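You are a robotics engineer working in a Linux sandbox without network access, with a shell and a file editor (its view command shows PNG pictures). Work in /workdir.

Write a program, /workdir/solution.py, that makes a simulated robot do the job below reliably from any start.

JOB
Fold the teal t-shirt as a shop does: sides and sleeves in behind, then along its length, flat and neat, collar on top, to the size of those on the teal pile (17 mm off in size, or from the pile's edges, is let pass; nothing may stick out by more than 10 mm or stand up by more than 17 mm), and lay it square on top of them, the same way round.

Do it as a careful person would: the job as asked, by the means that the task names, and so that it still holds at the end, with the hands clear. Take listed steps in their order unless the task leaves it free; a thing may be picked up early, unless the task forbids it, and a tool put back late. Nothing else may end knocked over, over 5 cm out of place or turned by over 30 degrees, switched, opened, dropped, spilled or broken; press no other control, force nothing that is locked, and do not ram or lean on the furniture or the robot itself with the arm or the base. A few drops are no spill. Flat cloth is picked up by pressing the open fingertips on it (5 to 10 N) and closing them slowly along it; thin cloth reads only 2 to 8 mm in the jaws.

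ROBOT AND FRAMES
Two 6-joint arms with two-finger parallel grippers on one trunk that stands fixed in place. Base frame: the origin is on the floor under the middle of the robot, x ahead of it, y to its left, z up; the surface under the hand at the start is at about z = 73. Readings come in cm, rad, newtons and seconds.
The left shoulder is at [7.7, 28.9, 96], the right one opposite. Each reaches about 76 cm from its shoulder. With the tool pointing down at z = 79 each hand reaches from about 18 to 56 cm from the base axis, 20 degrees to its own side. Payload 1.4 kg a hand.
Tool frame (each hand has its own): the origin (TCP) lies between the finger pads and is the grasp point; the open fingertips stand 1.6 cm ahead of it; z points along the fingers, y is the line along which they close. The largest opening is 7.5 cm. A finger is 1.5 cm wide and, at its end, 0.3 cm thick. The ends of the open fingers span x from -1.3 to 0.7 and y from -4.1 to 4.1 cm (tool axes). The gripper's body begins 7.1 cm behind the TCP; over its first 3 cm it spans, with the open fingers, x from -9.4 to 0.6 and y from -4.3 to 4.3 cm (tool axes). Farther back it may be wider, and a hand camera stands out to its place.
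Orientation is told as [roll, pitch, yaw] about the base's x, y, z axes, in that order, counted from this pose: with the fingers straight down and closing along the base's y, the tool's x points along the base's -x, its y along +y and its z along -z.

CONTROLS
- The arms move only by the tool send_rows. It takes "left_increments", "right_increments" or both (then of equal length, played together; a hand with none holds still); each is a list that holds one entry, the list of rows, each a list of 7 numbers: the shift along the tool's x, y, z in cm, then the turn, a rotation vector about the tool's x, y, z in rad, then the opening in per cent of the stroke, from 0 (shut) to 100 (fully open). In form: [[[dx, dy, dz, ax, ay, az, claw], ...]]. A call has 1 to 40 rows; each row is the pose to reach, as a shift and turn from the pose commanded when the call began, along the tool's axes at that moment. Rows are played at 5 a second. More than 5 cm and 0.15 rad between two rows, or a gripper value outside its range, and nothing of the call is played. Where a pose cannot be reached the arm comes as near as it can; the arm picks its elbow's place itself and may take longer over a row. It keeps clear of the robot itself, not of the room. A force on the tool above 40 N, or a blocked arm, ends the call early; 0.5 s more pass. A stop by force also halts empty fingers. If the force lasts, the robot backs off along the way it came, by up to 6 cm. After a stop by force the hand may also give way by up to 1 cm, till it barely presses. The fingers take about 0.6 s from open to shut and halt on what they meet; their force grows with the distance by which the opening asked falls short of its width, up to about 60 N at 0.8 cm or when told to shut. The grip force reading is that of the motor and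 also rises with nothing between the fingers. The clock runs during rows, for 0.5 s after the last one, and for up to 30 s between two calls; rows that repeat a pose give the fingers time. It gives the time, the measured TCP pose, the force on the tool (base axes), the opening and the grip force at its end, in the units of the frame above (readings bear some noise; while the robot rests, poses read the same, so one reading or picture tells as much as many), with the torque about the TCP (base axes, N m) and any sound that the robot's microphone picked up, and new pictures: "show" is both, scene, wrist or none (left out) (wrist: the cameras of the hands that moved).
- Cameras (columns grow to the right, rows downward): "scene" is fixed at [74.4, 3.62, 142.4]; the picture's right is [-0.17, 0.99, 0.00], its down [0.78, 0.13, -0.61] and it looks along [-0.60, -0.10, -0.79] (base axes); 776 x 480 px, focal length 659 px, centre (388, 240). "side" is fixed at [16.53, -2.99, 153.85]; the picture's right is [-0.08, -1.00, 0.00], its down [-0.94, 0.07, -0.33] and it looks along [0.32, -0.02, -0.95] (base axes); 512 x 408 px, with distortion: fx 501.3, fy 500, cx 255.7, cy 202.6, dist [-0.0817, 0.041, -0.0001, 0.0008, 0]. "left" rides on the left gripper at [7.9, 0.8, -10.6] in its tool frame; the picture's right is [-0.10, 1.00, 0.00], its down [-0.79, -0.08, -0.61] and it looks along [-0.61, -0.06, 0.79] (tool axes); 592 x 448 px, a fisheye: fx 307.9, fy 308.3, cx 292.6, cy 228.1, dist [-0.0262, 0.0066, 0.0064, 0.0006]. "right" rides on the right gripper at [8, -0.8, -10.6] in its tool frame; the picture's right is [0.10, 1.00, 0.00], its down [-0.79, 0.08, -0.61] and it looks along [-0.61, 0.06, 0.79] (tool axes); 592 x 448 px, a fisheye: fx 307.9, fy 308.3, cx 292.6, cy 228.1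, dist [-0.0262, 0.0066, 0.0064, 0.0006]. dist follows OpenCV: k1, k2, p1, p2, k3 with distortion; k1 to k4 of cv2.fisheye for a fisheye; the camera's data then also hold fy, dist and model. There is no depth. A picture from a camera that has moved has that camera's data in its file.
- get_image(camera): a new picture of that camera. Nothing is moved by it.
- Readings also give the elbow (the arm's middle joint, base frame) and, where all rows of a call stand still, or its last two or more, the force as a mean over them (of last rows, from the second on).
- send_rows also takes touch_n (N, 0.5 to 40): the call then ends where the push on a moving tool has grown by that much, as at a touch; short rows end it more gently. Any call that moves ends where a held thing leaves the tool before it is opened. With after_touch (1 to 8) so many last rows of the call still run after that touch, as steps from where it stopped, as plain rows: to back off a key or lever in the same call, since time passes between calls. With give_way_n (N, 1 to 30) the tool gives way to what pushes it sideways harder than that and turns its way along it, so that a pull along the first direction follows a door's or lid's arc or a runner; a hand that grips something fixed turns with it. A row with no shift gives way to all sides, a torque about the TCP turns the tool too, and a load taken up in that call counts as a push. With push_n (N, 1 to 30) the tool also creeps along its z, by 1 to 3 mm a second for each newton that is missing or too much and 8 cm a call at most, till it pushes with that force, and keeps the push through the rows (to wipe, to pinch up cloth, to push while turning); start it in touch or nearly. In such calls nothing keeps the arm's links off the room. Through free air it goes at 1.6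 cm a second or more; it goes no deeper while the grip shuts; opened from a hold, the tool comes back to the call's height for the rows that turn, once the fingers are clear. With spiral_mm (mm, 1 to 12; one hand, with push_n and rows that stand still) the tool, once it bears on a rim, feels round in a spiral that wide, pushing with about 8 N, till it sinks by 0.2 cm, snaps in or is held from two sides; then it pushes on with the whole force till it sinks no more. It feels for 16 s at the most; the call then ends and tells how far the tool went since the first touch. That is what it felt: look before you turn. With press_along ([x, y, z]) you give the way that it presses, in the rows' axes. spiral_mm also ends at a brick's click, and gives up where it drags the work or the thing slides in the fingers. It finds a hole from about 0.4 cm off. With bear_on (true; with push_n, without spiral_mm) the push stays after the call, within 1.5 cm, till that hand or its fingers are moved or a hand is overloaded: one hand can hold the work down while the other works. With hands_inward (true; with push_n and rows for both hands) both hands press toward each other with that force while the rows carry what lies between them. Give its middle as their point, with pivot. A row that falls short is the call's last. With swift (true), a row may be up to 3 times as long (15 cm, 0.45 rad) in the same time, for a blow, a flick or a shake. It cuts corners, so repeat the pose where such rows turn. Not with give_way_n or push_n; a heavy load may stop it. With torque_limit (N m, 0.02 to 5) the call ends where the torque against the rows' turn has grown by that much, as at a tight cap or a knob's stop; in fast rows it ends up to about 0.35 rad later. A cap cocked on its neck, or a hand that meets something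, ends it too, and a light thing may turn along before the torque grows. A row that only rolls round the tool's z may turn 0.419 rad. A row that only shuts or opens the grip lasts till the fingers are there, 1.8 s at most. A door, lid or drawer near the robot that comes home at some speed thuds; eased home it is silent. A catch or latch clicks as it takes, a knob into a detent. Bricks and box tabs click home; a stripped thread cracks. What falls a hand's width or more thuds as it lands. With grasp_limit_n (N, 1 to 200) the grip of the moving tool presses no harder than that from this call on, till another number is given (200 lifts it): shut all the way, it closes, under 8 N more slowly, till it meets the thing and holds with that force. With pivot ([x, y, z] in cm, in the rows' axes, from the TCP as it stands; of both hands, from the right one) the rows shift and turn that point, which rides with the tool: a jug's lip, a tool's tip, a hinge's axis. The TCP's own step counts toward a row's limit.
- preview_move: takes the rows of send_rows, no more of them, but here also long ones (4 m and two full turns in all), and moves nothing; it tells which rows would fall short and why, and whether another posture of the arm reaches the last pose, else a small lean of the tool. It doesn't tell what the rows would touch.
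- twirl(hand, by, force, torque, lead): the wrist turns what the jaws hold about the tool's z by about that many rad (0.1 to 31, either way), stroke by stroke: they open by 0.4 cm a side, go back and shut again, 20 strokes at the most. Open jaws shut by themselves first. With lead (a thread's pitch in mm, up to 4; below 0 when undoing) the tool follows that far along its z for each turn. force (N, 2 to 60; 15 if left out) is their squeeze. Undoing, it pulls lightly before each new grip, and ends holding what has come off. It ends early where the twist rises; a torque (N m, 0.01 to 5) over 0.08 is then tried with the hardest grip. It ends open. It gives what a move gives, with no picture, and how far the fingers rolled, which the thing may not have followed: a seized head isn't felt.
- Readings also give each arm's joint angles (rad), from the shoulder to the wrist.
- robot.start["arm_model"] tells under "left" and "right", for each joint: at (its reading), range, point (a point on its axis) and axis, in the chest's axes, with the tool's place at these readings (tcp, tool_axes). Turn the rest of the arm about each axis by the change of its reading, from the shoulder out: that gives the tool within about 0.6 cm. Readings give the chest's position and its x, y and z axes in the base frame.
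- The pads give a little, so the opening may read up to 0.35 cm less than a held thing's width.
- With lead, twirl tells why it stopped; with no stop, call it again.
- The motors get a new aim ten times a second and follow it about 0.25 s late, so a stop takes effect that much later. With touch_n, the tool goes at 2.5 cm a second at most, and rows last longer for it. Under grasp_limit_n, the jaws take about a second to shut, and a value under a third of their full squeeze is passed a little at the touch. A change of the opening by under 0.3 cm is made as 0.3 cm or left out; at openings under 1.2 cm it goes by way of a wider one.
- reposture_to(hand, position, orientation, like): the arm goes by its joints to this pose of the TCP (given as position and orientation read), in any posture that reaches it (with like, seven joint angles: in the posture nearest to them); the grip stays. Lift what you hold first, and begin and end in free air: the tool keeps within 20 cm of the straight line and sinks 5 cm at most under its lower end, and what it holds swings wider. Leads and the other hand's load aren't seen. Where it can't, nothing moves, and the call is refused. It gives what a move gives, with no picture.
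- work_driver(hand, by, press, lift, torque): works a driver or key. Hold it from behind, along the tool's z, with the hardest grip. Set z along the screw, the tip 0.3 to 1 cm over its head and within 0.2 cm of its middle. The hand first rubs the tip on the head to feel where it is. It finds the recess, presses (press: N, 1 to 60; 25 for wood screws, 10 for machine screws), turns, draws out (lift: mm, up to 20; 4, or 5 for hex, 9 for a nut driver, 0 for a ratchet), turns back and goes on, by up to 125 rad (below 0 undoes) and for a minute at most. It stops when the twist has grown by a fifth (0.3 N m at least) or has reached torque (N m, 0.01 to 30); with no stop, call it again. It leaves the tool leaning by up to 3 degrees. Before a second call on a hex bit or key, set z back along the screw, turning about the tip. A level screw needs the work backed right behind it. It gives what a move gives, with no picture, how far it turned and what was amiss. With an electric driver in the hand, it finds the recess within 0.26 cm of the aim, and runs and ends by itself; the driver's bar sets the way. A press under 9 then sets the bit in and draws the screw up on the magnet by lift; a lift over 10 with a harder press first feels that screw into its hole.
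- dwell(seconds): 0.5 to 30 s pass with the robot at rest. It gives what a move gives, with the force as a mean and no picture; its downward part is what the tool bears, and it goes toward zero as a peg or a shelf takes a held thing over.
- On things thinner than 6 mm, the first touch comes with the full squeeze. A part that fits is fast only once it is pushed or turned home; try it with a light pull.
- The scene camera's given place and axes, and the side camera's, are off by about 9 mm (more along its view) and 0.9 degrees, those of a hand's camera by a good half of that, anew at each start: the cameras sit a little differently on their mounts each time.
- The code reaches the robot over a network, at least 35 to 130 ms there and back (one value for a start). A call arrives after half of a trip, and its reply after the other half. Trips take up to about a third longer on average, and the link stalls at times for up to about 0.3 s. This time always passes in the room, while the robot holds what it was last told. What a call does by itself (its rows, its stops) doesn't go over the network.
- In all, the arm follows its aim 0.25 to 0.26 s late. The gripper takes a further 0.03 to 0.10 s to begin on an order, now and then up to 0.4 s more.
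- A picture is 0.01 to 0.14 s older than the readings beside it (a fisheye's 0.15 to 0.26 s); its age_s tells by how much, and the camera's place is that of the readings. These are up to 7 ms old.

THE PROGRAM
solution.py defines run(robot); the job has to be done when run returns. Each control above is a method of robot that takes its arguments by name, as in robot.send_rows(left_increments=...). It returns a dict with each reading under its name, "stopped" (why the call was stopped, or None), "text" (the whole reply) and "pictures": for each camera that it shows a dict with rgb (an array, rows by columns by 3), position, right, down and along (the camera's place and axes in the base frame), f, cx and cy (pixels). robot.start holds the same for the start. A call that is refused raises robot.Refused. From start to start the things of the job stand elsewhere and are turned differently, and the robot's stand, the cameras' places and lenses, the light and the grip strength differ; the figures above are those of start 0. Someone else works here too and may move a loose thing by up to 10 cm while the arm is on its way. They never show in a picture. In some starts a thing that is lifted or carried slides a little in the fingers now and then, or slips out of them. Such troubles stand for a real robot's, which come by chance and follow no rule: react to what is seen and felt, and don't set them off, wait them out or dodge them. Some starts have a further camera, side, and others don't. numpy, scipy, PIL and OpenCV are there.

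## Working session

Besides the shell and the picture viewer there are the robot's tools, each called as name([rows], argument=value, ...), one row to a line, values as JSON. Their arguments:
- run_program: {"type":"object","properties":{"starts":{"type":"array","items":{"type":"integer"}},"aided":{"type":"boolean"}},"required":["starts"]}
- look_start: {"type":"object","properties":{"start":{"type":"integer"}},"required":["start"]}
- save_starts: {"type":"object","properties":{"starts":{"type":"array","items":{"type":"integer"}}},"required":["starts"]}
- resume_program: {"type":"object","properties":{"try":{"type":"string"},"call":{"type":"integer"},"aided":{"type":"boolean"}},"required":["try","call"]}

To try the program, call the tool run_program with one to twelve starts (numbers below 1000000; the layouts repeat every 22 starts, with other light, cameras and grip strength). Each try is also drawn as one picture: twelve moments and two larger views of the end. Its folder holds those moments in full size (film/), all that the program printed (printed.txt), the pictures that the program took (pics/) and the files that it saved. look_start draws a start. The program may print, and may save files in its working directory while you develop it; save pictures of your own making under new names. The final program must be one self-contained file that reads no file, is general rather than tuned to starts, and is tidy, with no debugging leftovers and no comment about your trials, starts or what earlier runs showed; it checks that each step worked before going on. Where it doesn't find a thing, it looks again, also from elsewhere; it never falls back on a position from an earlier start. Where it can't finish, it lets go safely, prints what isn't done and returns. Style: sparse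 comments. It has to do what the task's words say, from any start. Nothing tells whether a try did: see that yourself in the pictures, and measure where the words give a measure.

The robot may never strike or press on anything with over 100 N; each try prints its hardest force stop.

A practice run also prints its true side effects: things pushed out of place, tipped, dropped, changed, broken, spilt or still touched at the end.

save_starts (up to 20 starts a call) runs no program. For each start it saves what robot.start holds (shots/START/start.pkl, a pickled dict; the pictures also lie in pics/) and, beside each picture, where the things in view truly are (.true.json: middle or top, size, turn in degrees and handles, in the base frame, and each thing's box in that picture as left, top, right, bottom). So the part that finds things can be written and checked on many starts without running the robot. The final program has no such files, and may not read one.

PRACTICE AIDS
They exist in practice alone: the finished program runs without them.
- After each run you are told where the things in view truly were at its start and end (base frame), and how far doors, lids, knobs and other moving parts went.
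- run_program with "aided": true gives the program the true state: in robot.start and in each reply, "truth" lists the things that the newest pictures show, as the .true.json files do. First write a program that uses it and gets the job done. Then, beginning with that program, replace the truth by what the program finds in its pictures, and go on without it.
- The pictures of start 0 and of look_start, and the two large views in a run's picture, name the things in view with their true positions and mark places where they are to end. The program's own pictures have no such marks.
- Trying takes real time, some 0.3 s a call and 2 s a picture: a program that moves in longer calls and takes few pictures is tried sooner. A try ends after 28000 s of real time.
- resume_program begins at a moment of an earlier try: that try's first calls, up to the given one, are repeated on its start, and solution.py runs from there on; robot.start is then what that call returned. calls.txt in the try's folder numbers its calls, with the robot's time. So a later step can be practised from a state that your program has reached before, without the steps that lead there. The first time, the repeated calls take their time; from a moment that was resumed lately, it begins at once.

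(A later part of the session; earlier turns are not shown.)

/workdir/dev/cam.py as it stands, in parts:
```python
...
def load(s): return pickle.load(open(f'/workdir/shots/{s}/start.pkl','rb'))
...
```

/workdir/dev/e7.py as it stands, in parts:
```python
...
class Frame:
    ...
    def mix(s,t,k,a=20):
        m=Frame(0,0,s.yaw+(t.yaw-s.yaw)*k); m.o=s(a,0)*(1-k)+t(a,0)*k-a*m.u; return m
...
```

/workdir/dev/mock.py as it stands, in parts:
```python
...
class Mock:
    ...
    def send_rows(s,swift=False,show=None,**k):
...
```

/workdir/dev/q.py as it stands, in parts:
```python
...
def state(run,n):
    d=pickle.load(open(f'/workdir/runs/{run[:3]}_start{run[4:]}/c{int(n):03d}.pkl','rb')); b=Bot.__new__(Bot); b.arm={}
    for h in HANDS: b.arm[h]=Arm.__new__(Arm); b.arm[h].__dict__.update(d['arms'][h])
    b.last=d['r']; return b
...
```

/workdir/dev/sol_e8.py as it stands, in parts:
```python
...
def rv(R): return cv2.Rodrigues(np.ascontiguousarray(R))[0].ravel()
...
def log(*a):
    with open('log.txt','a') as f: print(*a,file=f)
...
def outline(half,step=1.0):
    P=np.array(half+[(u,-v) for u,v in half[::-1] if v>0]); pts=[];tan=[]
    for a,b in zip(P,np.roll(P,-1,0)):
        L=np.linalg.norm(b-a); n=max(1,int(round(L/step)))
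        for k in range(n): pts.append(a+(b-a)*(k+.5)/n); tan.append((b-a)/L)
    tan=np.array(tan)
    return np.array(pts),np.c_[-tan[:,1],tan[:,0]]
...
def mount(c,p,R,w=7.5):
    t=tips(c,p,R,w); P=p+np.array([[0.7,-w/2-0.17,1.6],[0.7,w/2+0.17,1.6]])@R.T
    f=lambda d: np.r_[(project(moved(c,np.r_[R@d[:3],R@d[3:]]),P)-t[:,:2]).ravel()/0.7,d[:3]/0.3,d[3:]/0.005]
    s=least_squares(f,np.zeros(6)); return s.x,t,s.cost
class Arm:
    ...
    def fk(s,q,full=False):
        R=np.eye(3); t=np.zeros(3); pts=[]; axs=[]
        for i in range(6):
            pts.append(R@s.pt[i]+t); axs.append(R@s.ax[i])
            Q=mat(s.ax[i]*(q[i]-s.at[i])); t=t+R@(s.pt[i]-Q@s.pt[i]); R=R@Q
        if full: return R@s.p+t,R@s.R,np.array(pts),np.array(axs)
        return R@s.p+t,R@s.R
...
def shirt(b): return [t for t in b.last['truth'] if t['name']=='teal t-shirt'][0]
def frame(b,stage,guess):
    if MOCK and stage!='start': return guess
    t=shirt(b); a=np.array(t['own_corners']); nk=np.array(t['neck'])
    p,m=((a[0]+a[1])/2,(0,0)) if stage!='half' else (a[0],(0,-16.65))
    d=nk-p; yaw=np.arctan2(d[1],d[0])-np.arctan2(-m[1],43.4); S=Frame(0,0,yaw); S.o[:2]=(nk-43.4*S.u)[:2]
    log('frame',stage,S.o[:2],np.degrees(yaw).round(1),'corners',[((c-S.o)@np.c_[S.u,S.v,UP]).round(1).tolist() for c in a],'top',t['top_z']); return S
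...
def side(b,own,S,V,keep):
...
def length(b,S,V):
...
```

View /workdir/dev/m1.png

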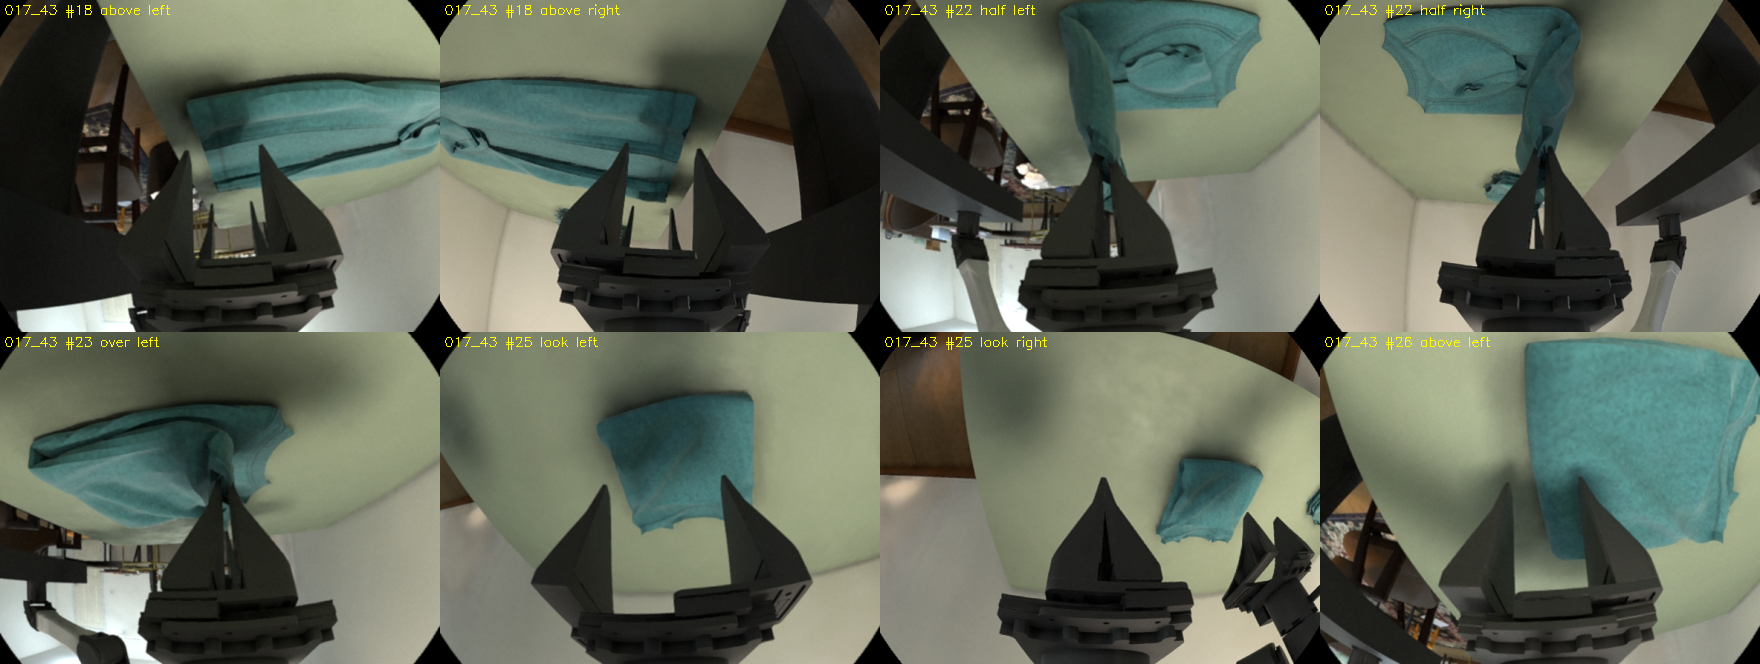

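View /workdir/dev/m2.png

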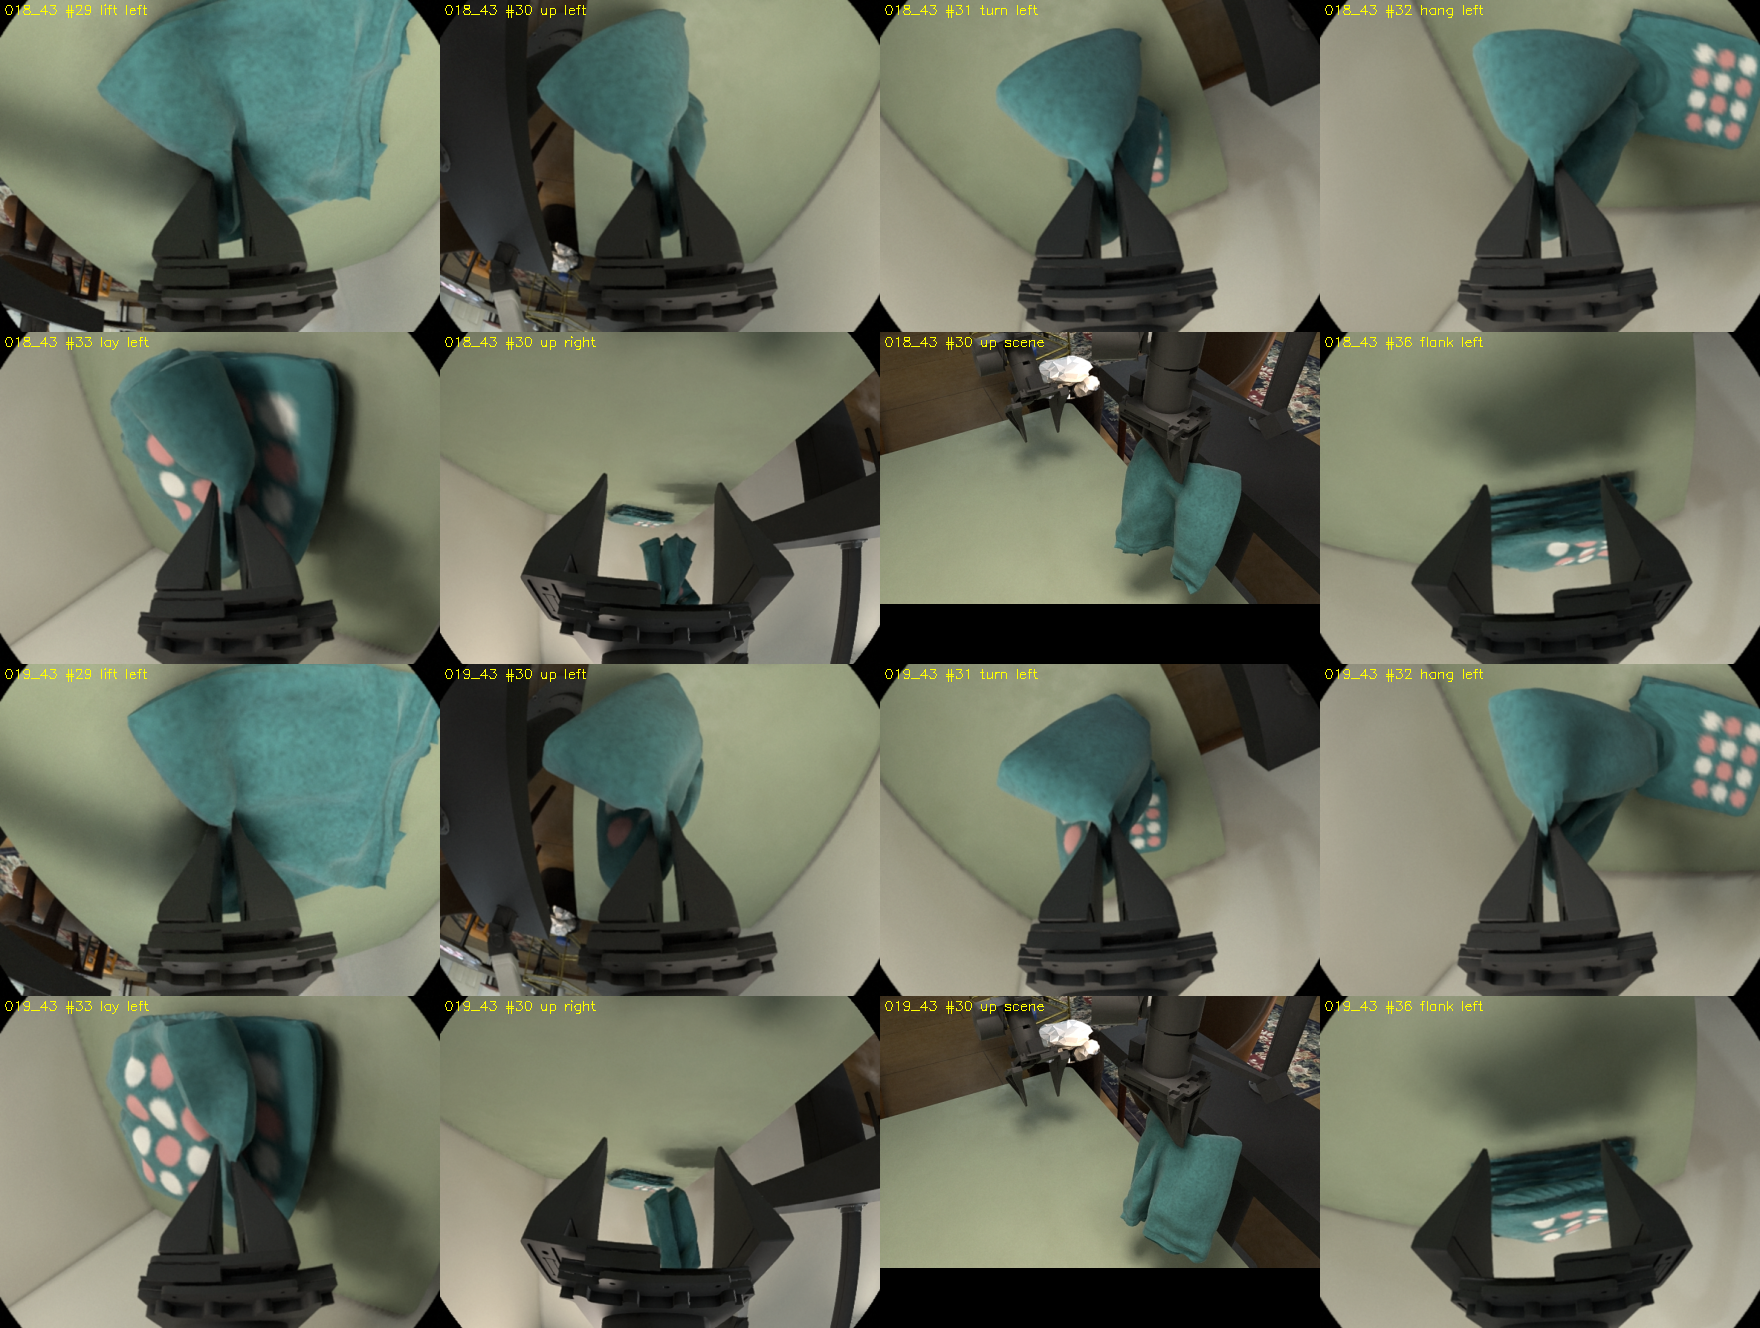

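```bash
cd /workdir; cat > /tmp/chk.py <<'E'
import sys; sys.path.insert(0,'/workdir/dev')
from q import *
for run,n in [('010_43',3),('010_43',4),('010_43',18),('010_43',32),('010_43',33),('010_25',4),('010_25',30)]:
    try: b=state(run,n)
    except Exception as e: continue
    for h in HANDS:
        if h not in b.last['pictures']: continue
        A=b.arm[h]; c=b.last['pictures'][h]; p,R=A.fk(A.q)
        print(run,n,h,R.T@(c['position']-p),np.degrees(rv(R.T@np.c_[c['right'],c['down'],c['along']])), p-R@TIP-b.last[h+'_position'], A.mount[:3],np.degrees(A.mount[3:]))
print({k:v for k,v in c.items() if k!='rgb'})
print(load(0).keys()); print(load(0)['arm_model']['left'])
E
python3 /tmp/chk.py; grep -h "stopped\|reach" runs/01*/log.txt | sed 's/.*real=[0-9]* //' | sed 's/row [0-9]*/row N/' | sort | uniq -c | sort -rn | head -20; cat dev/g1.py | head -40; cat dev/col.py
```

```text
010_43 3 left [  7.56   0.8  -12.22] [-28.47 -31.36  91.69] [-0.03  0.02  0.01] [ 0.34 -0.45  0.03] [ 0.14  0.07 -0.02]
010_43 3 right [  7.67  -0.75 -12.17] [-30.61 -27.69  81.09] [-0.02 -0.01 -0.03] [ 0.39 -0.29 -0.45] [-0.08  0.02  0.23]
010_43 4 left [  7.59   0.78 -12.18] [-28.45 -31.3   91.7 ] [-0.01  0.05  0.  ] [ 0.34 -0.45  0.03] [ 0.14  0.07 -0.02]
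010_43 4 right [  7.65  -0.77 -12.14] [-30.51 -27.69  81.12] [ 0.02 -0.    0.01] [ 0.39 -0.29 -0.45] [-0.08  0.02  0.23]
010_43 18 left [  7.64   0.81 -12.23] [-28.46 -31.34  91.74] [-0.01  0.   -0.01] [ 0.34 -0.45  0.03] [ 0.14  0.07 -0.02]
010_43 18 right [  7.57  -0.8  -12.15] [-30.61 -27.71  80.98] [-0.02 -0.04 -0.03] [ 0.39 -0.29 -0.45] [-0.08  0.02  0.23]
010_43 32 left [  7.54   0.79 -12.23] [-28.52 -31.27  91.65] [ 0.02 -0.03 -0.01] [ 0.34 -0.45  0.03] [ 0.14  0.07 -0.02]
010_43 33 left [  7.59   0.8  -12.22] [-28.41 -31.24  91.69] [0.03 0.07 0.02] [ 0.34 -0.45  0.03] [ 0.14  0.07 -0.02]
{'position': array([25.77, 45.72, 88.3 ]), 'right': array([-0.68,  0.37, -0.63]), 'down': array([-0.03,  0.85,  0.53]), 'along': array([ 0.73,  0.37, -0.57]), 'f': 307.9, 'cx': 292.6, 'cy': 228.1, 'fy': 308.3, 'dist': array([-0.03,  0.01,  0.01,  0.  ]), 'model': 'fisheye', 'age_s': 0.203}
dict_keys(['stopped', 'text', 't', 'left_position', 'left_orientation', 'left_contact_force', 'left_torque', 'left_width', 'left_grip_force', 'left_joint angles', 'left_elbow', 'right_position', 'right_orientation', 'right_contact_force', 'right_torque', 'right_width', 'right_grip_force', 'right_joint angles', 'right_elbow', 'chest position', 'chest axes', 'pictures', 'arm_model'])
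{'at': [0.55397, 0.29164, 0.0, 1.6427, 1.19119, 1.54915, 0.53599], 'range': [[-2.58309, 3.01942], [-1.53589, 2.05949], [0.0, 0.0], [0.03491, 3.05433], [-1.53589, 1.53589], [0.03491, 3.10669], [-2.05949, 2.05949]], 'point': [[6.0, 30.0, -4.09], [7.7, 28.95, 0.0], [7.7, 28.95, 0.0], [14.16, 24.95, 25.29], [35.44, 11.78, 22.18], [38.9, 9.64, 14.85], [35.55, 11.63, 11.25]], 'axis': [[0.0, 0.0, -1.0], [0.5261, 0.8504, 0.0], [0.0, 0.0, 0.0], [0.5261, 0.8504, 0.0], [0.5261, 0.8504, 0.0], [0.8503, -0.5261, 0.0161], [-0.0023, 0.0269, 0.9996]], 'slides': [False, False, False, False, False, False, False], 'tcp': [31.18, 11.35, -1.85], 'tool_axes': [[-0.9998, 0.0182, -0.0028], [0.0183, 0.9995, -0.0268], [0.0023, -0.0269, -0.9996]]}
      8 stopped in row N (left hand): the held thing left the tool; the commanded pose is now the measured one
      4 stopped in row N (right hand): the held thing left the tool; the commanded pose is now the measured one
      1 stopped in row N (right hand): the force on the tool passed its limit at 40 N (the readings are from after the stop); the commanded pose is now the measured one
import sys; sys.path.insert(0,'/workdir/dev')
from col import *
exec(open('/workdir/dev/e5.py').read().split('def frame')[0])
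x=np.load('/workdir/dev/caps.npy'); C=x[:-2].reshape(-1,7); BOX=x[-2:]
C[6]=[51,-5,82,51,5,82,3]; C[8]=[45,0,74,48,0,80,1.5]; C[9]=[38,0,86,46,0,85,1.2]; C[7,6]=1.2
def post(h,p,R,m=2.0):
    A=ARM[h]; q,e=A.ik(p,R,A.at); e2=A.ik(p+m*unit((p-A.base)*[1,1,0]),R,q)[1]
    return (links(h,q) if e<0.01 and e2<0.01 else None)
def sleeve(S,us,v,z):
    p=S(us,v,z)
    for t in range(0,41,4):
        L=post('left',p,S.tool(-t,0))
        if L is not None: return L,t,0
    for t in range(4,31,4):
        L=post('left',p,S.tool(-36,t))
        if L is not None: return L,36,t
    return None,99,99
if __name__=='__main__':
  for us,vs in((33,23.3),(29,21)):
    for psi in (0,12,24):
      for hx in (25,28):
        for hy in (4,10,16):
            S=Frame(0,0,rad(psi)); S.o+=np.array([hx,hy,73])-S(2.5,14.5); out=f'us {us} psi {psi} hem {hx},{hy} tipy {S(34,26)[1]:.0f}:'
            Ls=[sleeve(S,us,9.7+(vs-9.7)*np.cos(t),1.5+9*np.sin(t)) for t in np.linspace(0,np.pi,5)]
            if any(l[0] is None for l in Ls): print(out,'far'); continue
            out+=f' pitch {Ls[0][1]} {Ls[-1][1:]}'
            L=post('right',S(2.5,14.5,0),S.tool(8,0)); out+=' pinch '+('far' if L is None else f'{gap(Ls[0][0],L,C):.1f}/{stand(L,C,BOX):.1f}')
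            for l,t in zip(Ls,np.linspace(0,np.pi,5)):
                best=(-99,0,0)
                for f in(-10,0,10):
                    for r in(0,15,30,45):
                        L=post('right',S(2.5,9.7+4.8*np.cos(t),1.5+3*np.sin(t)),S.tool(f,-r))
                        if L is not None and stand(L,C,BOX)>1: best=max(best,(round(float(gap(l[0],L,C)),1),f,r))
                out+=f' {best}'
            print(out)
import sys,re; sys.path.insert(0,'/workdir/dev')
from lib2 import *
from cam import load
ARM={h:Arm(h,load(9)) for h in HANDS}
def frames(A,q):
    R=np.eye(3); t=np.zeros(3); out=[]
    for i in range(6):
        Q=mat(A.ax[i]*(q[i]-A.at[i])); t=t+R@(A.pt[i]-Q@A.pt[i]); R=R@Q; T=np.eye(4); T[:3,:3]=R; T[:3,3]=t; out.append(T)
    return np.array(out)
CAN={}
for h,A in ARM.items():
    q,_=A.ik(np.array([45,A.base[1],73.]),tool(0)); M=np.eye(4); M[1,3]=A.base[1]; M[1,1]=1 if h=='left' else -1
    CAN[h]=np.linalg.inv(frames(A,q))@M
def links(h,q): return frames(ARM[h],q)@CAN[h]
LINK=np.array([1,2,2,3,3,4,5,5,5,5])
C0=np.array([[8,0,96,28.7,0,112.4,5],[28.7,0,112.4,33,0,116,4.5],[33,0,116,49.75,0,98.6,4.5],[55,0,91.2,58,0,91.2,4],[50,0,98.6,56,0,97,4],[49.75,0,92,49.75,0,87,4],[50,-4,82.5,50,4,82.5,4.5],[37,0.8,85.2,36,0.8,86,3.5],[45,0,74.5,48,0,80,2],[38,0,86,46,0,85,2.5]],float)
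def segs(L,C):
    T=L[...,LINK,:3,:]; return (T@np.c_[C[:,:3],np.ones(len(C))][...,None])[...,0],(T@np.c_[C[:,3:6],np.ones(len(C))][...,None])[...,0]
def gap(La,Lb,C,full=False):
    a,b=segs(La,C); c,d=segs(Lb,C); a,b=a[...,:,None,:],b[...,:,None,:]; c,d=c[...,None,:,:],d[...,None,:,:]
    u,v,w=b-a,d-c,a-c; dot=lambda x,y:(x*y).sum(-1); A,B,E,Cc,F=dot(u,u),dot(u,v),dot(v,v),dot(u,w),dot(v,w)
    s=np.clip((B*F-Cc*E)/(A*E-B*B+1e-6),0,1); t=np.clip((B*s+F)/(E+1e-9),0,1); s=np.clip((B*t-Cc)/(A+1e-9),0,1)
    D=np.linalg.norm(w+s[...,None]*u-t[...,None]*v,axis=-1)-C[:,6][:,None]-C[:,6][None]
    return D if full else D.min((-1,-2))
def stand(L,C,box):
    a,b=segs(L,C); P=a[...,None,:]+(b-a)[...,None,:]*np.linspace(0,1,4)[:,None]; dx,dz=P[...,0]-box[0],P[...,2]-box[1]
    D=np.hypot(np.maximum(dx,0),np.maximum(dz,0))+np.minimum(np.maximum(dx,dz),0)-C[:,6][:,None]
    return D[...,3:,:].min((-1,-2))
if __name__=='__main__':
    import collections
    B={'arm':[],'body':[]}; FREE=[]; cnt=collections.Counter()
    for s in (9,31,53,8):
        for d in pickle.load(open(f'runs/008_start{s}/D.pkl','rb')):
            m=sorted((int(a),w) for a,w in re.findall(r'\(row (\d+): ([^;]*);',d['text']))
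            L=lambda i:[links(h,ARM[h].ik(*d['P'][h][i],ARM[h].at)[0]) for h in HANDS]
            cnt[d['k'],m[0][1] if m else 'free',bool(m and m[0][0]>4)]+=1
            if not m: FREE.append(L(-1)); continue
            i,w=m[0]
            if i>4 and 'other arm' in w: B['arm'].append((L(i-2),L(i-1)))
            if i>3 and 'body' in w: B['body'].append((L(i-2),L(i-1),s))
    print(cnt); X=np.array(B['arm']); FREE=np.array(FREE); Y=np.array([x[:2] for x in B['body']])
    def res(x):
        C=x[:-2].reshape(-1,7); g=gap(X[:,:,0],X[:,:,1],C); k=np.minimum(stand(Y[:,:,0],C,x[-2:]),stand(Y[:,:,1],C,x[-2:]))
        return np.r_[g.mean(1),k.mean(1),np.minimum(0,gap(FREE[:,0],FREE[:,1],C)),0.25*(C-C0).ravel(),0.3*(x[-2:]-[15,85])]
    x=np.r_[C0.ravel(),15,85]; print(res(x)[:len(X)].mean(),res(x)[:len(X)].std())
    x=least_squares(res,x,loss='soft_l1',f_scale=0.5,max_nfev=40).x; r=res(x)
    print(x[:-2].reshape(-1,7),x[-2:]); print(len(X),np.percentile(r[:len(X)],[1,10,50,90,99]),len(Y),np.percentile(r[len(X):len(X)+len(Y)],[1,10,50,90,99]))
    np.save('dev/caps.npy',x)
    D=gap(X[:,1,0],X[:,1,1],x[:-2].reshape(-1,7),True).reshape(len(X),-1).argmin(1); print(collections.Counter(tuple(sorted(divmod(int(k),10))) for k in D))
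```

```bash
mkdir -p /workdir/src; cd /workdir/src; cat > a_head.py <<'E'
"""Fold the teal t-shirt as a shop does and lay it on the teal pile. Lengths in cm, forces in N."""
import re
from collections import namedtuple

import cv2
import numpy as np
from scipy.interpolate import PchipInterpolator
from scipy.ndimage import binary_dilation, map_coordinates
from scipy.optimize import least_squares, nnls

rad = np.radians
HANDS = ('left', 'right')
SIGN = {'left': 1, 'right': -1}
OTHER = {'left': 'right', 'right': 'left'}
UP = np.array([0., 0., 1.])
TABLE = 73.0

DOWN = np.diag([-1., 1., -1.])
TIP = np.array([0.35, 0., 1.6])
STROKE = 7.5
HELD = 0.12
JOINTS = [0, 1, 3, 4, 5, 6]
FRICTION = rad([0.4, 1.5, 1.0, 1.15, 0.6, 0.9])
SAG = rad([0., -0.25, 0., 0., 0., 0.])
STIFFNESS = np.array([8000., 8000., 8000., 1000., 1000., 1000.])

# The shirt's own axes: u from the middle of the hem to the collar, v to the left.
NECK, MIDDLE, GYRATION = 43.4, 21.5, 15.5
HALF_WIDTH, HALF_LENGTH, PILE_HEIGHT = 9.45, 11.45, 4.2
CREASE = 21.6
# Half outlines; each corner is u, v, how far each of these may be off, and the radius of the edge.
COLLAR = [(43.65, 6.9, .2, .2, .25), (45., 5.3, .2, .2, .25), (43.75, 2.8, .2, .2, .25), (NECK, 0., .2, .2, .25)]
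OPEN = [(0., 0., .25, .1, .25), (0., 8.3, .25, .1, .25), (0., 16.65, .25, .5, .25), (8.8, 16.65, .1, .4, .25),
        (17.6, 16.65, .1, .3, .25), (26.4, 16.62, .2, .2, .25), (24.55, 20.3, .4, .4, .25),
        (34.15, 26.1, .4, .4, .25), (37.6, 20.3, .3, .2, .25), (40., 15.9, .2, .2, .25),
        (41.1, 13.4, .2, .2, .25)] + COLLAR
SHOULDER = [(32., HALF_WIDTH, .1, 1., .9), (42.5, HALF_WIDTH, .6, 1., .6)] + COLLAR
TUCKED = [(0., 0., .4, .1, .3), (0., HALF_WIDTH, .7, 1., .7), (10.5, HALF_WIDTH, .1, 1., .9),
          (21., HALF_WIDTH, .1, 1., .9)] + SHOULDER
DOUBLED = [(CREASE, 0., 1.5, .1, 1.8), (CREASE, HALF_WIDTH, 1.5, 1., 1.5)] + SHOULDER
STAGES = {'flat': (OPEN, OPEN), 'half': (TUCKED, OPEN), 'strip': (TUCKED, TUCKED), 'packet': (DOUBLED, DOUBLED)}
# The print on a folded shirt, from the middle of that shirt.
DOTS = np.array([(u, v) for u in (-1.2, -4.6, -8.0) for v in (5.25, 1.75, -1.75, -5.25)])
DOT_RADIUS = 1.4


class Setback(Exception):
    """A step did not work; the hands have to come clear and look again."""


class Impasse(Exception):
    """The job cannot be finished."""


def mat(v):
    return cv2.Rodrigues(np.asarray(v, float))[0]


def vec(R):
    return cv2.Rodrigues(np.ascontiguousarray(R))[0].ravel()


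def unit(v):
    return np.asarray(v, float) / np.linalg.norm(v)


def level(v):
    return unit(np.asarray(v) * [1, 1, 0])


def blend(A, B, k):
    return A @ mat(vec(A.T @ B) * np.clip(k, 0, 1))


def tool(yaw=0., lean=(0., 0.)):
    """Fingers down, turned by yaw, with the wrist tipped toward the level vector lean (rad)."""
    return mat([-lean[1], lean[0], 0]) @ mat(yaw * UP) @ DOWN


def clearance(R, gap):
    """How far the lowest corner of the fingertips lies under the point between them."""
    return -min((R @ [x, y, 0])[2] for x in (-0.5, 1.0) for y in (-gap / 2 - 0.1, gap / 2 + 0.1))


def curve(way, count):
    """Even steps along a smooth curve; the first two columns of way measure its length."""
    way = np.array(way, float)
    s = np.r_[0, np.cumsum(np.linalg.norm(np.diff(way[:, :2], axis=0), axis=1))]
    return PchipInterpolator(s, way)(np.linspace(0, s[-1], count + 1)[1:])


class Frame:
    """Level axes u and v; calling it gives a point in the base frame."""

    def __init__(self, origin, yaw):
        self.o, self.yaw = np.array(origin, float), yaw
        self.u = np.array([np.cos(yaw), np.sin(yaw), 0.])
        self.v = np.cross(UP, self.u)

    def __call__(self, u, v, z=0.):
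        return self.o + np.multiply.outer(u, self.u) + np.multiply.outer(v, self.v) + np.multiply.outer(z, UP)

    def local(self, points):
        return (points - self.o) @ np.c_[self.u, self.v]

    def tool(self, ahead=0., left=0., turn=0.):
        return tool(self.yaw + rad(turn), rad(ahead) * self.u + rad(left) * self.v)

    def slid(self, twist):
        yaw = self.yaw + twist[2] / GYRATION
        middle = self(MIDDLE, 0) + mat((self.yaw + yaw) / 2 * UP) @ [twist[0], twist[1], 0]
        return Frame(Frame(middle, yaw)(-MIDDLE, 0), yaw)

    def twist_to(self, other):
        shift = (other(MIDDLE, 0) - self(MIDDLE, 0)) @ mat((self.yaw + other.yaw) / 2 * UP)
        return np.r_[shift[:2], GYRATION * (other.yaw - self.yaw)]


Step = namedtuple('Step', 'tip R gap push', defaults=(None, None, None, 0.))


class Arm:
    """An arm's kinematics and camera, with what is known of the errors of its readings."""

    def __init__(self, hand, start):
        model, chest = start['arm_model'][hand], np.array(start['chest position'])
        self.at = np.array(model['at'])[JOINTS]
        self.low, self.high = np.array(model['range'])[JOINTS].T
        self.points = np.array(model['point'])[JOINTS] + chest
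        self.axes = np.array([unit(a) for a in np.array(model['axis'])[JOINTS]])
        self.R0 = mat(vec(np.array(model['tool_axes']).T @ DOWN)) @ DOWN
        self.tip0 = np.array(model['tcp']) + chest + self.R0 @ TIP
        self.q, self.aim, self.gap = self.at.copy(), self.at.copy(), start[hand + '_width']
        self.shift, self.twist = np.zeros(3), np.zeros(6)
        self.lag, self.load = np.zeros(6), np.zeros(6)
        self.goal = Step(*self.pose(), self.gap)
        picture = start['pictures'][hand]
        self.lens = self.R0.T @ (picture['position'] - self.tip0)
        self.lens_axes = self.R0.T @ np.c_[picture['right'], picture['down'], picture['along']]
        self.align_camera(picture)

    def chain(self, q):
        R, t, points, axes = np.eye(3), np.zeros(3), [], []
        for point, axis, angle in zip(self.points, self.axes, q - self.at):
            points.append(R @ point + t)
            axes.append(R @ axis)
            turn = mat(axis * angle)
            t, R = t + R @ (point - turn @ point), R @ turn
        return R @ self.tip0 + t, R @ self.R0, np.array(points), np.array(axes)

    def pose(self):
        return self.chain(self.q)[0] + self.shift, self.chain(self.q + self.twist)[1]

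    def solve(self, tip, R, q):
        """The joint angles nearest to a pose, and what is left of the error."""
        low, high = self.low + 0.04, self.high - 0.04
        low[2] = 0.4
        for _ in range(60):
            now, _, points, axes = self.chain(q)
            J = np.vstack([np.cross(axes, now - points).T, 3 * axes.T])
            error = np.r_[tip - now - self.shift, 3 * vec(R @ self.chain(q + self.twist)[1].T)]
            step = J.T @ np.linalg.solve(J @ J.T + 0.3 * np.eye(6), error)
            stuck = ((q <= low) & (step < 0)) | ((q >= high) & (step > 0))
            if stuck.any():
                J = J * ~stuck
                step = J.T @ np.linalg.solve(J @ J.T + 0.3 * np.eye(6), error)
            if np.abs(step).max() < 1e-4:
                break
            q = np.clip(q + step * min(1, 0.3 / np.abs(step).max()), low, high)
        return q, np.linalg.norm(error)

    def outward(self, tip):
        return level(tip - self.points[0])

    def leaning(self, tip, posture, least=0, most=45, spare=1.5):
        """The first of posture(least) to posture(most) in which the arm reaches tip."""
        for angle in range(int(least), int(most) + 1, 3):
            if self.solve(tip + spare * self.outward(tip), posture(angle), self.at)[1] < 0.01:
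                break
        return posture(angle)

    def align_camera(self, picture):
        """Correct the camera's place on the hand by where it sees the open fingertips."""
        tips = np.array([[0.35, y, 0] for y in (-self.gap / 2 - 0.17, self.gap / 2 + 0.17)])

        def expected(d):
            return pixels(picture, (tips - self.lens - d[:3]) @ mat(d[3:]) @ self.lens_axes)

        seen = [fingertip(picture['rgb'], near, side) for near, side in zip(expected(np.zeros(6)), (1, -1))]
        if all(s is not None for s in seen):
            d = least_squares(lambda d: np.r_[(expected(d) - seen).ravel() / 0.7, d[:3] / 0.3, d[3:] / 0.005],
                              np.zeros(6)).x
            self.lens, self.lens_axes = self.lens + d[:3], mat(d[3:]) @ self.lens_axes

    def adopt(self, view):
        """Take over the hand's pose as a fit has found it; the height stays as the joints read it."""
        tip = self.chain(view.q)[0]
        ray = view.R @ view.lens
        k = (tip[2] - view.tip[2]) / ray[2]
        twist = np.zeros(6)
        for _ in range(4):
            _, R, _, axes = self.chain(view.q + twist)
            twist[3:] += np.linalg.solve(axes[3:].T, vec(view.R @ R.T))
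        self.errors = view.tip + k * ray - tip, twist, view.lens * (1 - k)

    @property
    def errors(self):
        return self.shift, self.twist, self.lens

    @errors.setter
    def errors(self, errors):
        self.shift, self.twist, self.lens = errors
        self.goal = Step(*self.pose(), self.goal.gap)

    def line(self, way, stride=3., turn=0.11):
        """Even steps from the present goal through the steps of way, whose empty fields stay as they are."""
        last, path = self.goal, []
        for step in way:
            step = Step(*(old if new is None else new for old, new in zip(last, step)))
            move, spin = step.tip - last.tip, vec(last.R.T @ step.R)
            count = int(max(1, np.ceil(max(np.linalg.norm(move) / stride, np.linalg.norm(spin) / turn,
                                           abs(step.gap - last.gap) / 1.875))))
            path += [Step(last.tip + k * move, last.R @ mat(k * spin), last.gap + k * (step.gap - last.gap),
                          last.push + k * (step.push - last.push)) for k in np.arange(1, count + 1) / count]
            last = step
        return path

    def rows(self, path):
        """Rows for send_rows that lead the soft joints by their friction, their sag and the push asked for."""
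        tip0, R0 = self.chain(self.aim)[:2]
        if self.goal.push > 0:
            q = self.solve(self.goal.tip, self.goal.R, self.q)[0]
        else:
            q = self.q
            self.lag = np.clip(self.aim - q - SAG - self.load, -1.3 * FRICTION, 1.3 * FRICTION)
        rows = []
        for step in path:
            before, q = q, self.solve(step.tip, step.R, q)[0]
            way = np.sign(q - before)
            lag = way * np.maximum(FRICTION, self.lag * way)
            self.lag = self.lag + (lag - self.lag) * (1 - np.exp(-np.abs(q - before) / rad(0.25)))
            tip, _, points, axes = self.chain(q)
            self.load = -step.push * np.cross(axes, tip - points)[:, 2] / STIFFNESS
            self.aim = np.clip(q + SAG + self.lag + self.load, self.low + 0.01, self.high - 0.01)
            tip, R = self.chain(self.aim)[:2]
            opening = np.clip(100 * step.gap / STROKE, 0, 100)
            rows.append(np.r_[R0.T @ (tip - R @ TIP - tip0 + R0 @ TIP), vec(R0.T @ R), opening])
        self.goal = path[-1]
        return np.array(rows)

    def halt(self):
        self.aim, self.load = self.q.copy(), np.zeros(6)
        self.goal = Step(*self.pose(), self.goal.gap)


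def is_swift(rows):
    rows = np.vstack([np.zeros(7), rows])
    return any(np.linalg.norm(b[:3] - a[:3]) > 4.95 or np.linalg.norm(vec(mat(a[3:6]).T @ mat(b[3:6]))) > 0.148
               for a, b in zip(rows, rows[1:]))


class Hands:
    def __init__(self, robot):
        self.robot = robot
        self.arms = {h: Arm(h, robot.start) for h in HANDS}

    def __getitem__(self, hand):
        return self.arms[hand]

    def send(self, paths, options):
        rows = {h: self[h].rows(path) for h, path in paths.items()}
        if any(is_swift(r) for r in rows.values()):
            options = dict(options, swift=True)
        reply = self.robot.send_rows(**{h + '_increments': [r.tolist()] for h, r in rows.items()}, **options)
        for h, arm in self.arms.items():
            arm.q, arm.gap = np.array(reply[h + '_joint angles'])[JOINTS], reply[h + '_width']
        return reply

    def play(self, paths, look=False, holding=False, **options):
        """Play the hands' paths together; with look, return what their cameras see at the end."""
        count = max(map(len, paths.values()))
        paths = {h: path + path[-1:] * (count - len(path)) for h, path in paths.items()}
        done = 0
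        while done < count:
            if look and count - done <= 40:
                options['show'] = 'wrist'
            reply = self.send({h: path[done:done + 40] for h, path in paths.items()}, options)
            stop = reply['stopped'] or ('out of reach' in reply['text'] and 'a pose was out of reach')
            if stop:
                for h in paths:
                    self[h].halt()
                if 'left the tool' not in stop:
                    raise Setback(stop)
            if holding and any(self[h].gap < HELD for h in paths):
                raise Setback('the cloth is not in the fingers')
            row = re.search(r'row (\d+)', stop) if stop else None
            done += 40 if not stop else max(1, int(row.group(1)) - 1) if row else 1
        if look:
            return [View(reply['pictures'][h], self[h]) for h in paths]

    def go(self, ways, stride=3., turn=0.11, rest=0, **options):
        paths = {h: self[h].line(way, stride, turn) for h, way in ways.items()}
        return self.play({h: path + path[-1:] * rest for h, path in paths.items()}, **options)


E
cat > b_vision.py <<'E'
def pixels(picture, points):
    """Where points given in a fisheye camera's own axes lie in its picture."""
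    x, y, z = np.moveaxis(points, -1, 0)
    r = np.hypot(x, y) + 1e-9
    angle = np.minimum(np.arctan2(r, z), 1.5)
    scale = angle * np.polyval(np.r_[picture['dist'][3::-1], 1], angle ** 2) / r
    return np.stack([picture['cx'] + picture['f'] * x * scale, picture['cy'] + picture['fy'] * y * scale], -1)


def peak(score):
    """Column, row and height of the highest inner point of an array, between the cells."""
    row, col = np.add(np.unravel_index(score[1:-1, 1:-1].argmax(), np.subtract(score.shape, 2)), 1)

    def between(a, b, c):
        return np.clip((a - c) / (2 * (a - 2 * b + c) - 1e-9), -1, 1)

    return (col + between(*score[row, col - 1:col + 2]), row + between(*score[row - 1:row + 2, col]),
            score[row, col])


def fingertip(rgb, near, side, reach=26):
    corners = np.array([(-2, 1.5), (0, 0), (2.5, 0.5), (6.5, 16), (8, 50), (-33, 50), (-26, 38)])
    wedge = np.zeros((256, 240), np.uint8)
    cv2.fillPoly(wedge, [((corners * [side, 1] + [30.5, 14.5]) * 4 - 0.5).round().astype(np.int32)], 255)
    wedge = cv2.resize(wedge, (60, 64), interpolation=cv2.INTER_AREA).astype(np.float32)
    wedge = cv2.GaussianBlur(wedge, (0, 0), 0.8)[4:44, 8:52]
    x, y = near.round().astype(int)
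    dark = -np.log(rgb[y - 10 - reach:y + 30 + reach, x - 22 - reach:x + 22 + reach, 1].astype(np.float32) + 8)
    col, row, score = peak(cv2.matchTemplate(dark, wedge, cv2.TM_CCOEFF_NORMED))
    return np.array([x + col - reach, y + row - reach]) if score > 0.7 else None


class View:
    """A hand camera's picture, sorted by colour, with the pose of the hand that took it."""

    def __init__(self, picture, arm):
        self.picture, self.arm, self.q = picture, arm, arm.q.copy()
        self.tip, self.R = arm.pose()
        self.lens, self.moved, self.agreement = arm.lens, np.zeros(6), 0.
        red, green, blue = np.moveaxis(cv2.GaussianBlur(picture['rgb'].astype(np.float32), (0, 0), 0.8) + 3, -1, 0)
        tint, cool = np.log(green / red), np.log(blue / green)
        top = (tint - cool > 0.1) & (cool < -0.06) & (cool > -0.45) & (tint > -0.15) & (tint < 0.25) & (green > 35)
        if top.any():
            tint, cool = tint - np.median(tint[top]), cool - np.median(cool[top])
        self.tint, self.red = tint, np.log(red)
        self.teal = (tint > 0.19) & (cool > 0.03) & (green > 18)
        self.table = (np.abs(tint) < 0.1) & (np.abs(cool) < 0.085) & (green > 22)
        self.print = (tint < 0.19) & (cool > 0.085) & (red > 0.8 * np.median(red[top] if top.any() else red))

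    @property
    def eye(self):
        return self.tip + self.R @ self.lens

    def project(self, points):
        return pixels(self.picture, (points - self.eye) @ self.R @ self.arm.lens_axes)

    def sample(self, image, at, order=1):
        return map_coordinates(image.astype(np.float32), [at[..., 1], at[..., 0]], order=order, cval=0)

    def on(self, image, points):
        return self.sample(image, self.project(points))

    def move(self, step):
        self.tip, self.R, self.moved = self.tip + step[:3], mat(step[3:]) @ self.R, self.moved + step


class Shape:
    """Corners in a frame, each free to give a little, and the points between them that a camera can see."""

    def __init__(self, frame, nominal, give, mix):
        self.frame, self.nominal, self.give, self.mix = frame, nominal, give, mix
        self.offset = np.zeros_like(nominal)

    @property
    def corners(self):
        return self.nominal + self.offset

    def move(self, step):
        self.frame = Frame(self.frame.o + [step[0], step[1], 0], self.frame.yaw + step[2])
        self.offset = self.offset + step[3:].reshape(2, -1).T

    def fit(self, views, reaches, doubt=(0.4, 1.5)):
        """Adjust the shape and the hands' poses (in doubt by so many cm and degrees) to what the views show."""
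        size = 3 + self.offset.size
        spread = np.r_[10., 10., 0.3, self.give.T.ravel(), np.tile(np.repeat([doubt[0], rad(doubt[1])], 3), len(views))]
        for reach in reaches:
            matches = [self.match(view, reach) for view in views]
            for _ in range(3):
                normal = np.diag(spread ** -2.)
                pull = np.concatenate([np.zeros(3), self.offset.T.ravel()] + [v.moved for v in views]) / spread ** 2
                for i, (view, (index, seen, across)) in enumerate(zip(views, matches)):
                    points = self.points(view)[index]
                    miss, *nudged = (((view.project(points + d) - seen) * across).sum(1)
                                     for d in np.vstack([np.zeros(3), 0.01 * np.eye(3)]))
                    slope = (np.stack(nudged, 1) - miss[:, None]) / 0.01
                    J = np.zeros((len(index), len(spread)))
                    J[:, :size] = np.c_[slope[:, :2], np.cross(points - self.frame.o, slope)[:, 2],
                                        (slope @ self.frame.u)[:, None] * self.mix[index],
                                        (slope @ self.frame.v)[:, None] * self.mix[index]]
                    J[:, size + 6 * i:size + 6 * i + 6] = -np.c_[slope, np.cross(points - view.tip, slope)]
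                    weight = 1 / ((reach / 6 + 0.3) ** 2 + 0.06 ** 2 * (slope ** 2).sum(1) + miss ** 2)
                    normal += J.T @ (weight[:, None] * J)
                    pull += J.T @ (weight * miss)
                step = -np.linalg.solve(normal, pull)
                self.move(step[:size])
                for view, part in zip(views, step[size:].reshape(-1, 6)):
                    view.move(part)
        for view in views:
            view.agreement = self.agreement(view)
        return self


class Outline(Shape):
    """The shirt's outline at one of the STAGES."""

    def __init__(self, stage, frame):
        left, right = STAGES[stage]
        table = np.array(left + [(u, -v, *rest) for u, v, *rest in right[-2:0:-1]])
        self.stage, count, mix, self.side = stage, len(table), [], []
        for i in range(count):
            parts = max(1, round(np.linalg.norm(table[(i + 1) % count, :2] - table[i, :2])))
            for k in (np.arange(parts) + 0.5) / parts:
                mix.append((1 - k) * np.eye(count)[i] + k * np.eye(count)[(i + 1) % count])
                self.side.append(i)
        super().__init__(frame, table[:, :2], table[:, 2:4], np.array(mix))
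        self.radius = (self.mix @ table[:, 4])[:, None]
        self.used = np.ones(len(mix), bool)

    def normals(self):
        along = (np.roll(self.corners, -1, 0) - self.corners)[self.side]
        along /= np.linalg.norm(along, axis=1)[:, None]
        return np.outer(along[:, 0], self.frame.v) - np.outer(along[:, 1], self.frame.u)

    def points(self, view):
        """Where the lines of sight graze the rounded edge."""
        out = self.normals()
        core = self.frame(*(self.mix @ self.corners).T) + self.radius * (UP - out)
        across, down = ((core - view.eye) * out).sum(1)[:, None], (core - view.eye)[:, 2:]
        return core + self.radius * (across * UP - down * out) / np.hypot(across, down)

    def across(self, view):
        points, out = self.points(view), self.normals()
        at = view.project(points)
        along = view.project(points + 0.1 * np.cross(out, UP)) - at
        across = np.c_[along[:, 1], -along[:, 0]] / (np.linalg.norm(along, axis=1)[:, None] + 1e-9)
        return at, across * np.sign(((view.project(points + 0.1 * out) - at) * across).sum(1))[:, None]

    def match(self, view, reach):
        """The nearest steps from teal to table, across the outline."""
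        at, across = self.across(view)
        s = np.arange(-reach - 4., reach + 5.)
        line = at[:, None] + s[None, :, None] * across[:, None]
        tint, teal, table = view.sample(view.tint, line), *(view.sample(m, line, 0) > 0 for m in (view.teal, view.table))
        edge = teal[:, 1:-7] & teal[:, 2:-6] & teal[:, 4:-4] & ~teal[:, 5:-3] & table[:, 7:-1] & table[:, 8:]
        index = np.flatnonzero(edge.any(1) & self.used)
        k = np.where(edge[index], np.abs(s[4:-4]), np.inf).argmin(1) + 4
        near = tint[index[:, None], k[:, None] + np.arange(-3, 5)]
        inside, outside = near[:, :2].mean(1)[:, None], near[:, 6:].mean(1)[:, None]
        offset = s[k] - 1.5 + np.clip((near[:, 2:6] - outside) / (inside - outside + 1e-6), 0, 1).sum(1)
        return index, at[index] + offset[:, None] * across[index], across[index]

    def agreement(self, view):
        """The share of the outline in sight that lies on an edge."""
        at, across = self.across(view)
        clear = self.used.copy()
        for s in (-12, -6, 6, 12):
            clear &= view.sample(view.teal | view.table, at + s * across, 0) > 0
        return clear[self.match(view, 6)[0]].sum() / (clear.sum() + 3)

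    def edge(self, u, sign):
        """How far to one side the outline lies at u, below the sleeves."""
        corners = self.corners[(self.nominal[:, 1] * sign > 9) & (self.nominal[:, 1] * sign < 17)]
        corners = corners[corners[:, 0].argsort()]
        return sign * np.interp(u, *corners.T)

    def axis(self, near, far):
        """The frame midway between the sides, from u = near to far."""
        u = np.linspace(near, far, 7)
        slope, v = np.polyfit(u, (self.edge(u, 1) - self.edge(u, -1)) / 2, 1)
        return Frame(self.frame(0, v), self.frame.yaw + np.arctan(slope))

    def end(self, frame, v):
        """Where the near end lies along a frame, at v."""
        corners = frame.local(self.frame(*self.corners[self.nominal[:, 0] == self.nominal[0, 0]].T))
        corners = corners[corners[:, 1].argsort()]
        return np.interp(v, corners[:, 1], corners[:, 0])

    def neck(self):
        return self.frame(*self.corners[self.nominal[:, 0] > NECK - 0.1].mean(0) - [0.7, 0])


class Print(Shape):
    """The dots on a folded shirt."""

    def __init__(self, frame, give=0.03):
        super().__init__(frame, DOTS, np.full(DOTS.shape, give), np.eye(len(DOTS)))

    def points(self, view):
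        return self.frame(*self.corners.T)

    def match(self, view, reach, cell=0.1):
        half = round(1.25 * DOT_RADIUS / cell)
        r = np.hypot(*np.mgrid[-half:half + 1, -half:half + 1]) * cell
        disc = cv2.GaussianBlur((r < DOT_RADIUS).astype(np.float32), (0, 0), 1.5)
        span = half + round(min(1.6, 0.4 + reach / 10) / cell)
        v, u = np.meshgrid(*[np.arange(-span, span + 1) * cell] * 2)
        index, seen = [], []
        for i, (u0, v0) in enumerate(self.corners):
            at = view.project(self.frame(u0 + u, v0 + v))
            col, row, score = peak(cv2.matchTemplate(view.sample(view.red, at), disc, cv2.TM_CCOEFF_NORMED))
            around = np.s_[round(row):round(row) + 2 * half + 1, round(col):round(col) + 2 * half + 1]
            if score > 0.7 and view.sample(view.teal | view.print, at[around]).mean() > 0.85:
                index += [i, i]
                seen += [view.project(self.frame(u0 + (row + half - span) * cell, v0 + (col + half - span) * cell))] * 2
        return np.array(index, int), np.reshape(seen, (-1, 2)), np.tile(np.eye(2), (len(index) // 2, 1))

    def agreement(self, view):
        return len(self.match(view, 2)[0]) / DOTS.size


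def polygon(corners, yaw, half, cell):
    """A mask with x down and y across whose middle cell is the origin of the corners."""
    mask = np.zeros((2 * half + 1, 2 * half + 1), np.uint8)
    at = Frame(np.zeros(3), yaw)(*np.transpose(corners))[:, 1::-1] / cell + half
    cv2.fillPoly(mask, [(at * 16).round().astype(np.int32)], 255, cv2.LINE_AA, 4)
    return mask.astype(np.float32) / 255


def ground(xs, ys, z, cell):
    x, y = np.meshgrid(np.arange(*xs, cell), np.arange(*ys, cell), indexing='ij')
    return np.dstack([x, y, np.full(x.shape, z)])


def cloth_map(views, grid, pile):
    """1 where the views show teal and -1 where they show the table, leaving out the pile."""
    teal, table = (sum(v.on(getattr(v, name), grid) for v in views) for name in ('teal', 'table'))
    apart = (np.abs(pile.local(grid)) > [HALF_LENGTH + 3, HALF_WIDTH + 3]).any(-1)
    return ((teal - table) / np.maximum(teal + table, 1) * apart).astype(np.float32)


def find_shirt(views, pile):
    """The stage and place that cover most teal and least table."""
    grid = ground((5, 95), (-55, 60), TABLE + 0.5, 1.)
    cloth, best = cloth_map(views, grid, pile), (200, None)
    for stage in STAGES:
        corners = Outline(stage, None).nominal - [MIDDLE, 0]
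        for yaw in rad(np.arange(-48, 49, 3)):
            score = cv2.filter2D(cloth, -1, polygon(corners, yaw, 31, 1.), borderType=cv2.BORDER_CONSTANT)
            at = np.unravel_index(score.argmax(), score.shape)
            if score[at] > best[0]:
                best = score[at], stage, Frame(Frame(grid[at], yaw)(-MIDDLE, 0, -0.5), yaw)
    return best[1] and Outline(*best[1:])


def misfit(shirt, views, pile):
    """The area of cloth outside the outline and of bare table inside it."""
    local = ground((-12, 58), (-35, 35), 0., 0.5)
    cloth = cloth_map(views, shirt.frame(local[..., 0], local[..., 1], 0.5), pile)
    inside = polygon(shirt.corners - [23, 0], 0., 70, 0.5)[:-1, :-1] > 0.5
    outside, inside = (~binary_dilation(m, iterations=4) for m in (inside, ~inside))
    return 0.25 * ((cloth[outside] > 0.9).sum() + (cloth[inside] < -0.9).sum())


def find_print(view, height):
    """The best place for a folded shirt with its collar away from the robot, if the view shows one."""
    cell = 0.5
    grid = ground((5, 85), (0, 90), TABLE + height, cell)
    teal, table, dots = (view.on(m, grid) for m in (view.teal, view.table, view.print))
    ring = DOT_RADIUS * np.array([(np.cos(a), np.sin(a)) for a in np.arange(12) * np.pi / 6])
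    box = np.array([(1, 1), (1, -1), (-1, -1), (-1, 1)]) * [HALF_LENGTH - 1, HALF_WIDTH - 1]
    best = (1.0, None)
    for yaw in rad(np.arange(-60, 61, 3)):
        spots = sum(polygon(dot + ring, yaw, 30, cell) for dot in DOTS)
        plain = polygon(box, yaw, 30, cell) - spots
        score = sum(cv2.filter2D(image, -1, mask / mask.sum(), borderType=cv2.BORDER_CONSTANT)
                    for image, mask in ((dots - teal, spots), (teal - table - dots, plain)))
        at = np.unravel_index(score.argmax(), score.shape)
        if score[at] > best[0]:
            best = score[at], Frame(grid[at], yaw)
    return best[1]


E
```

```text
(no output)
```

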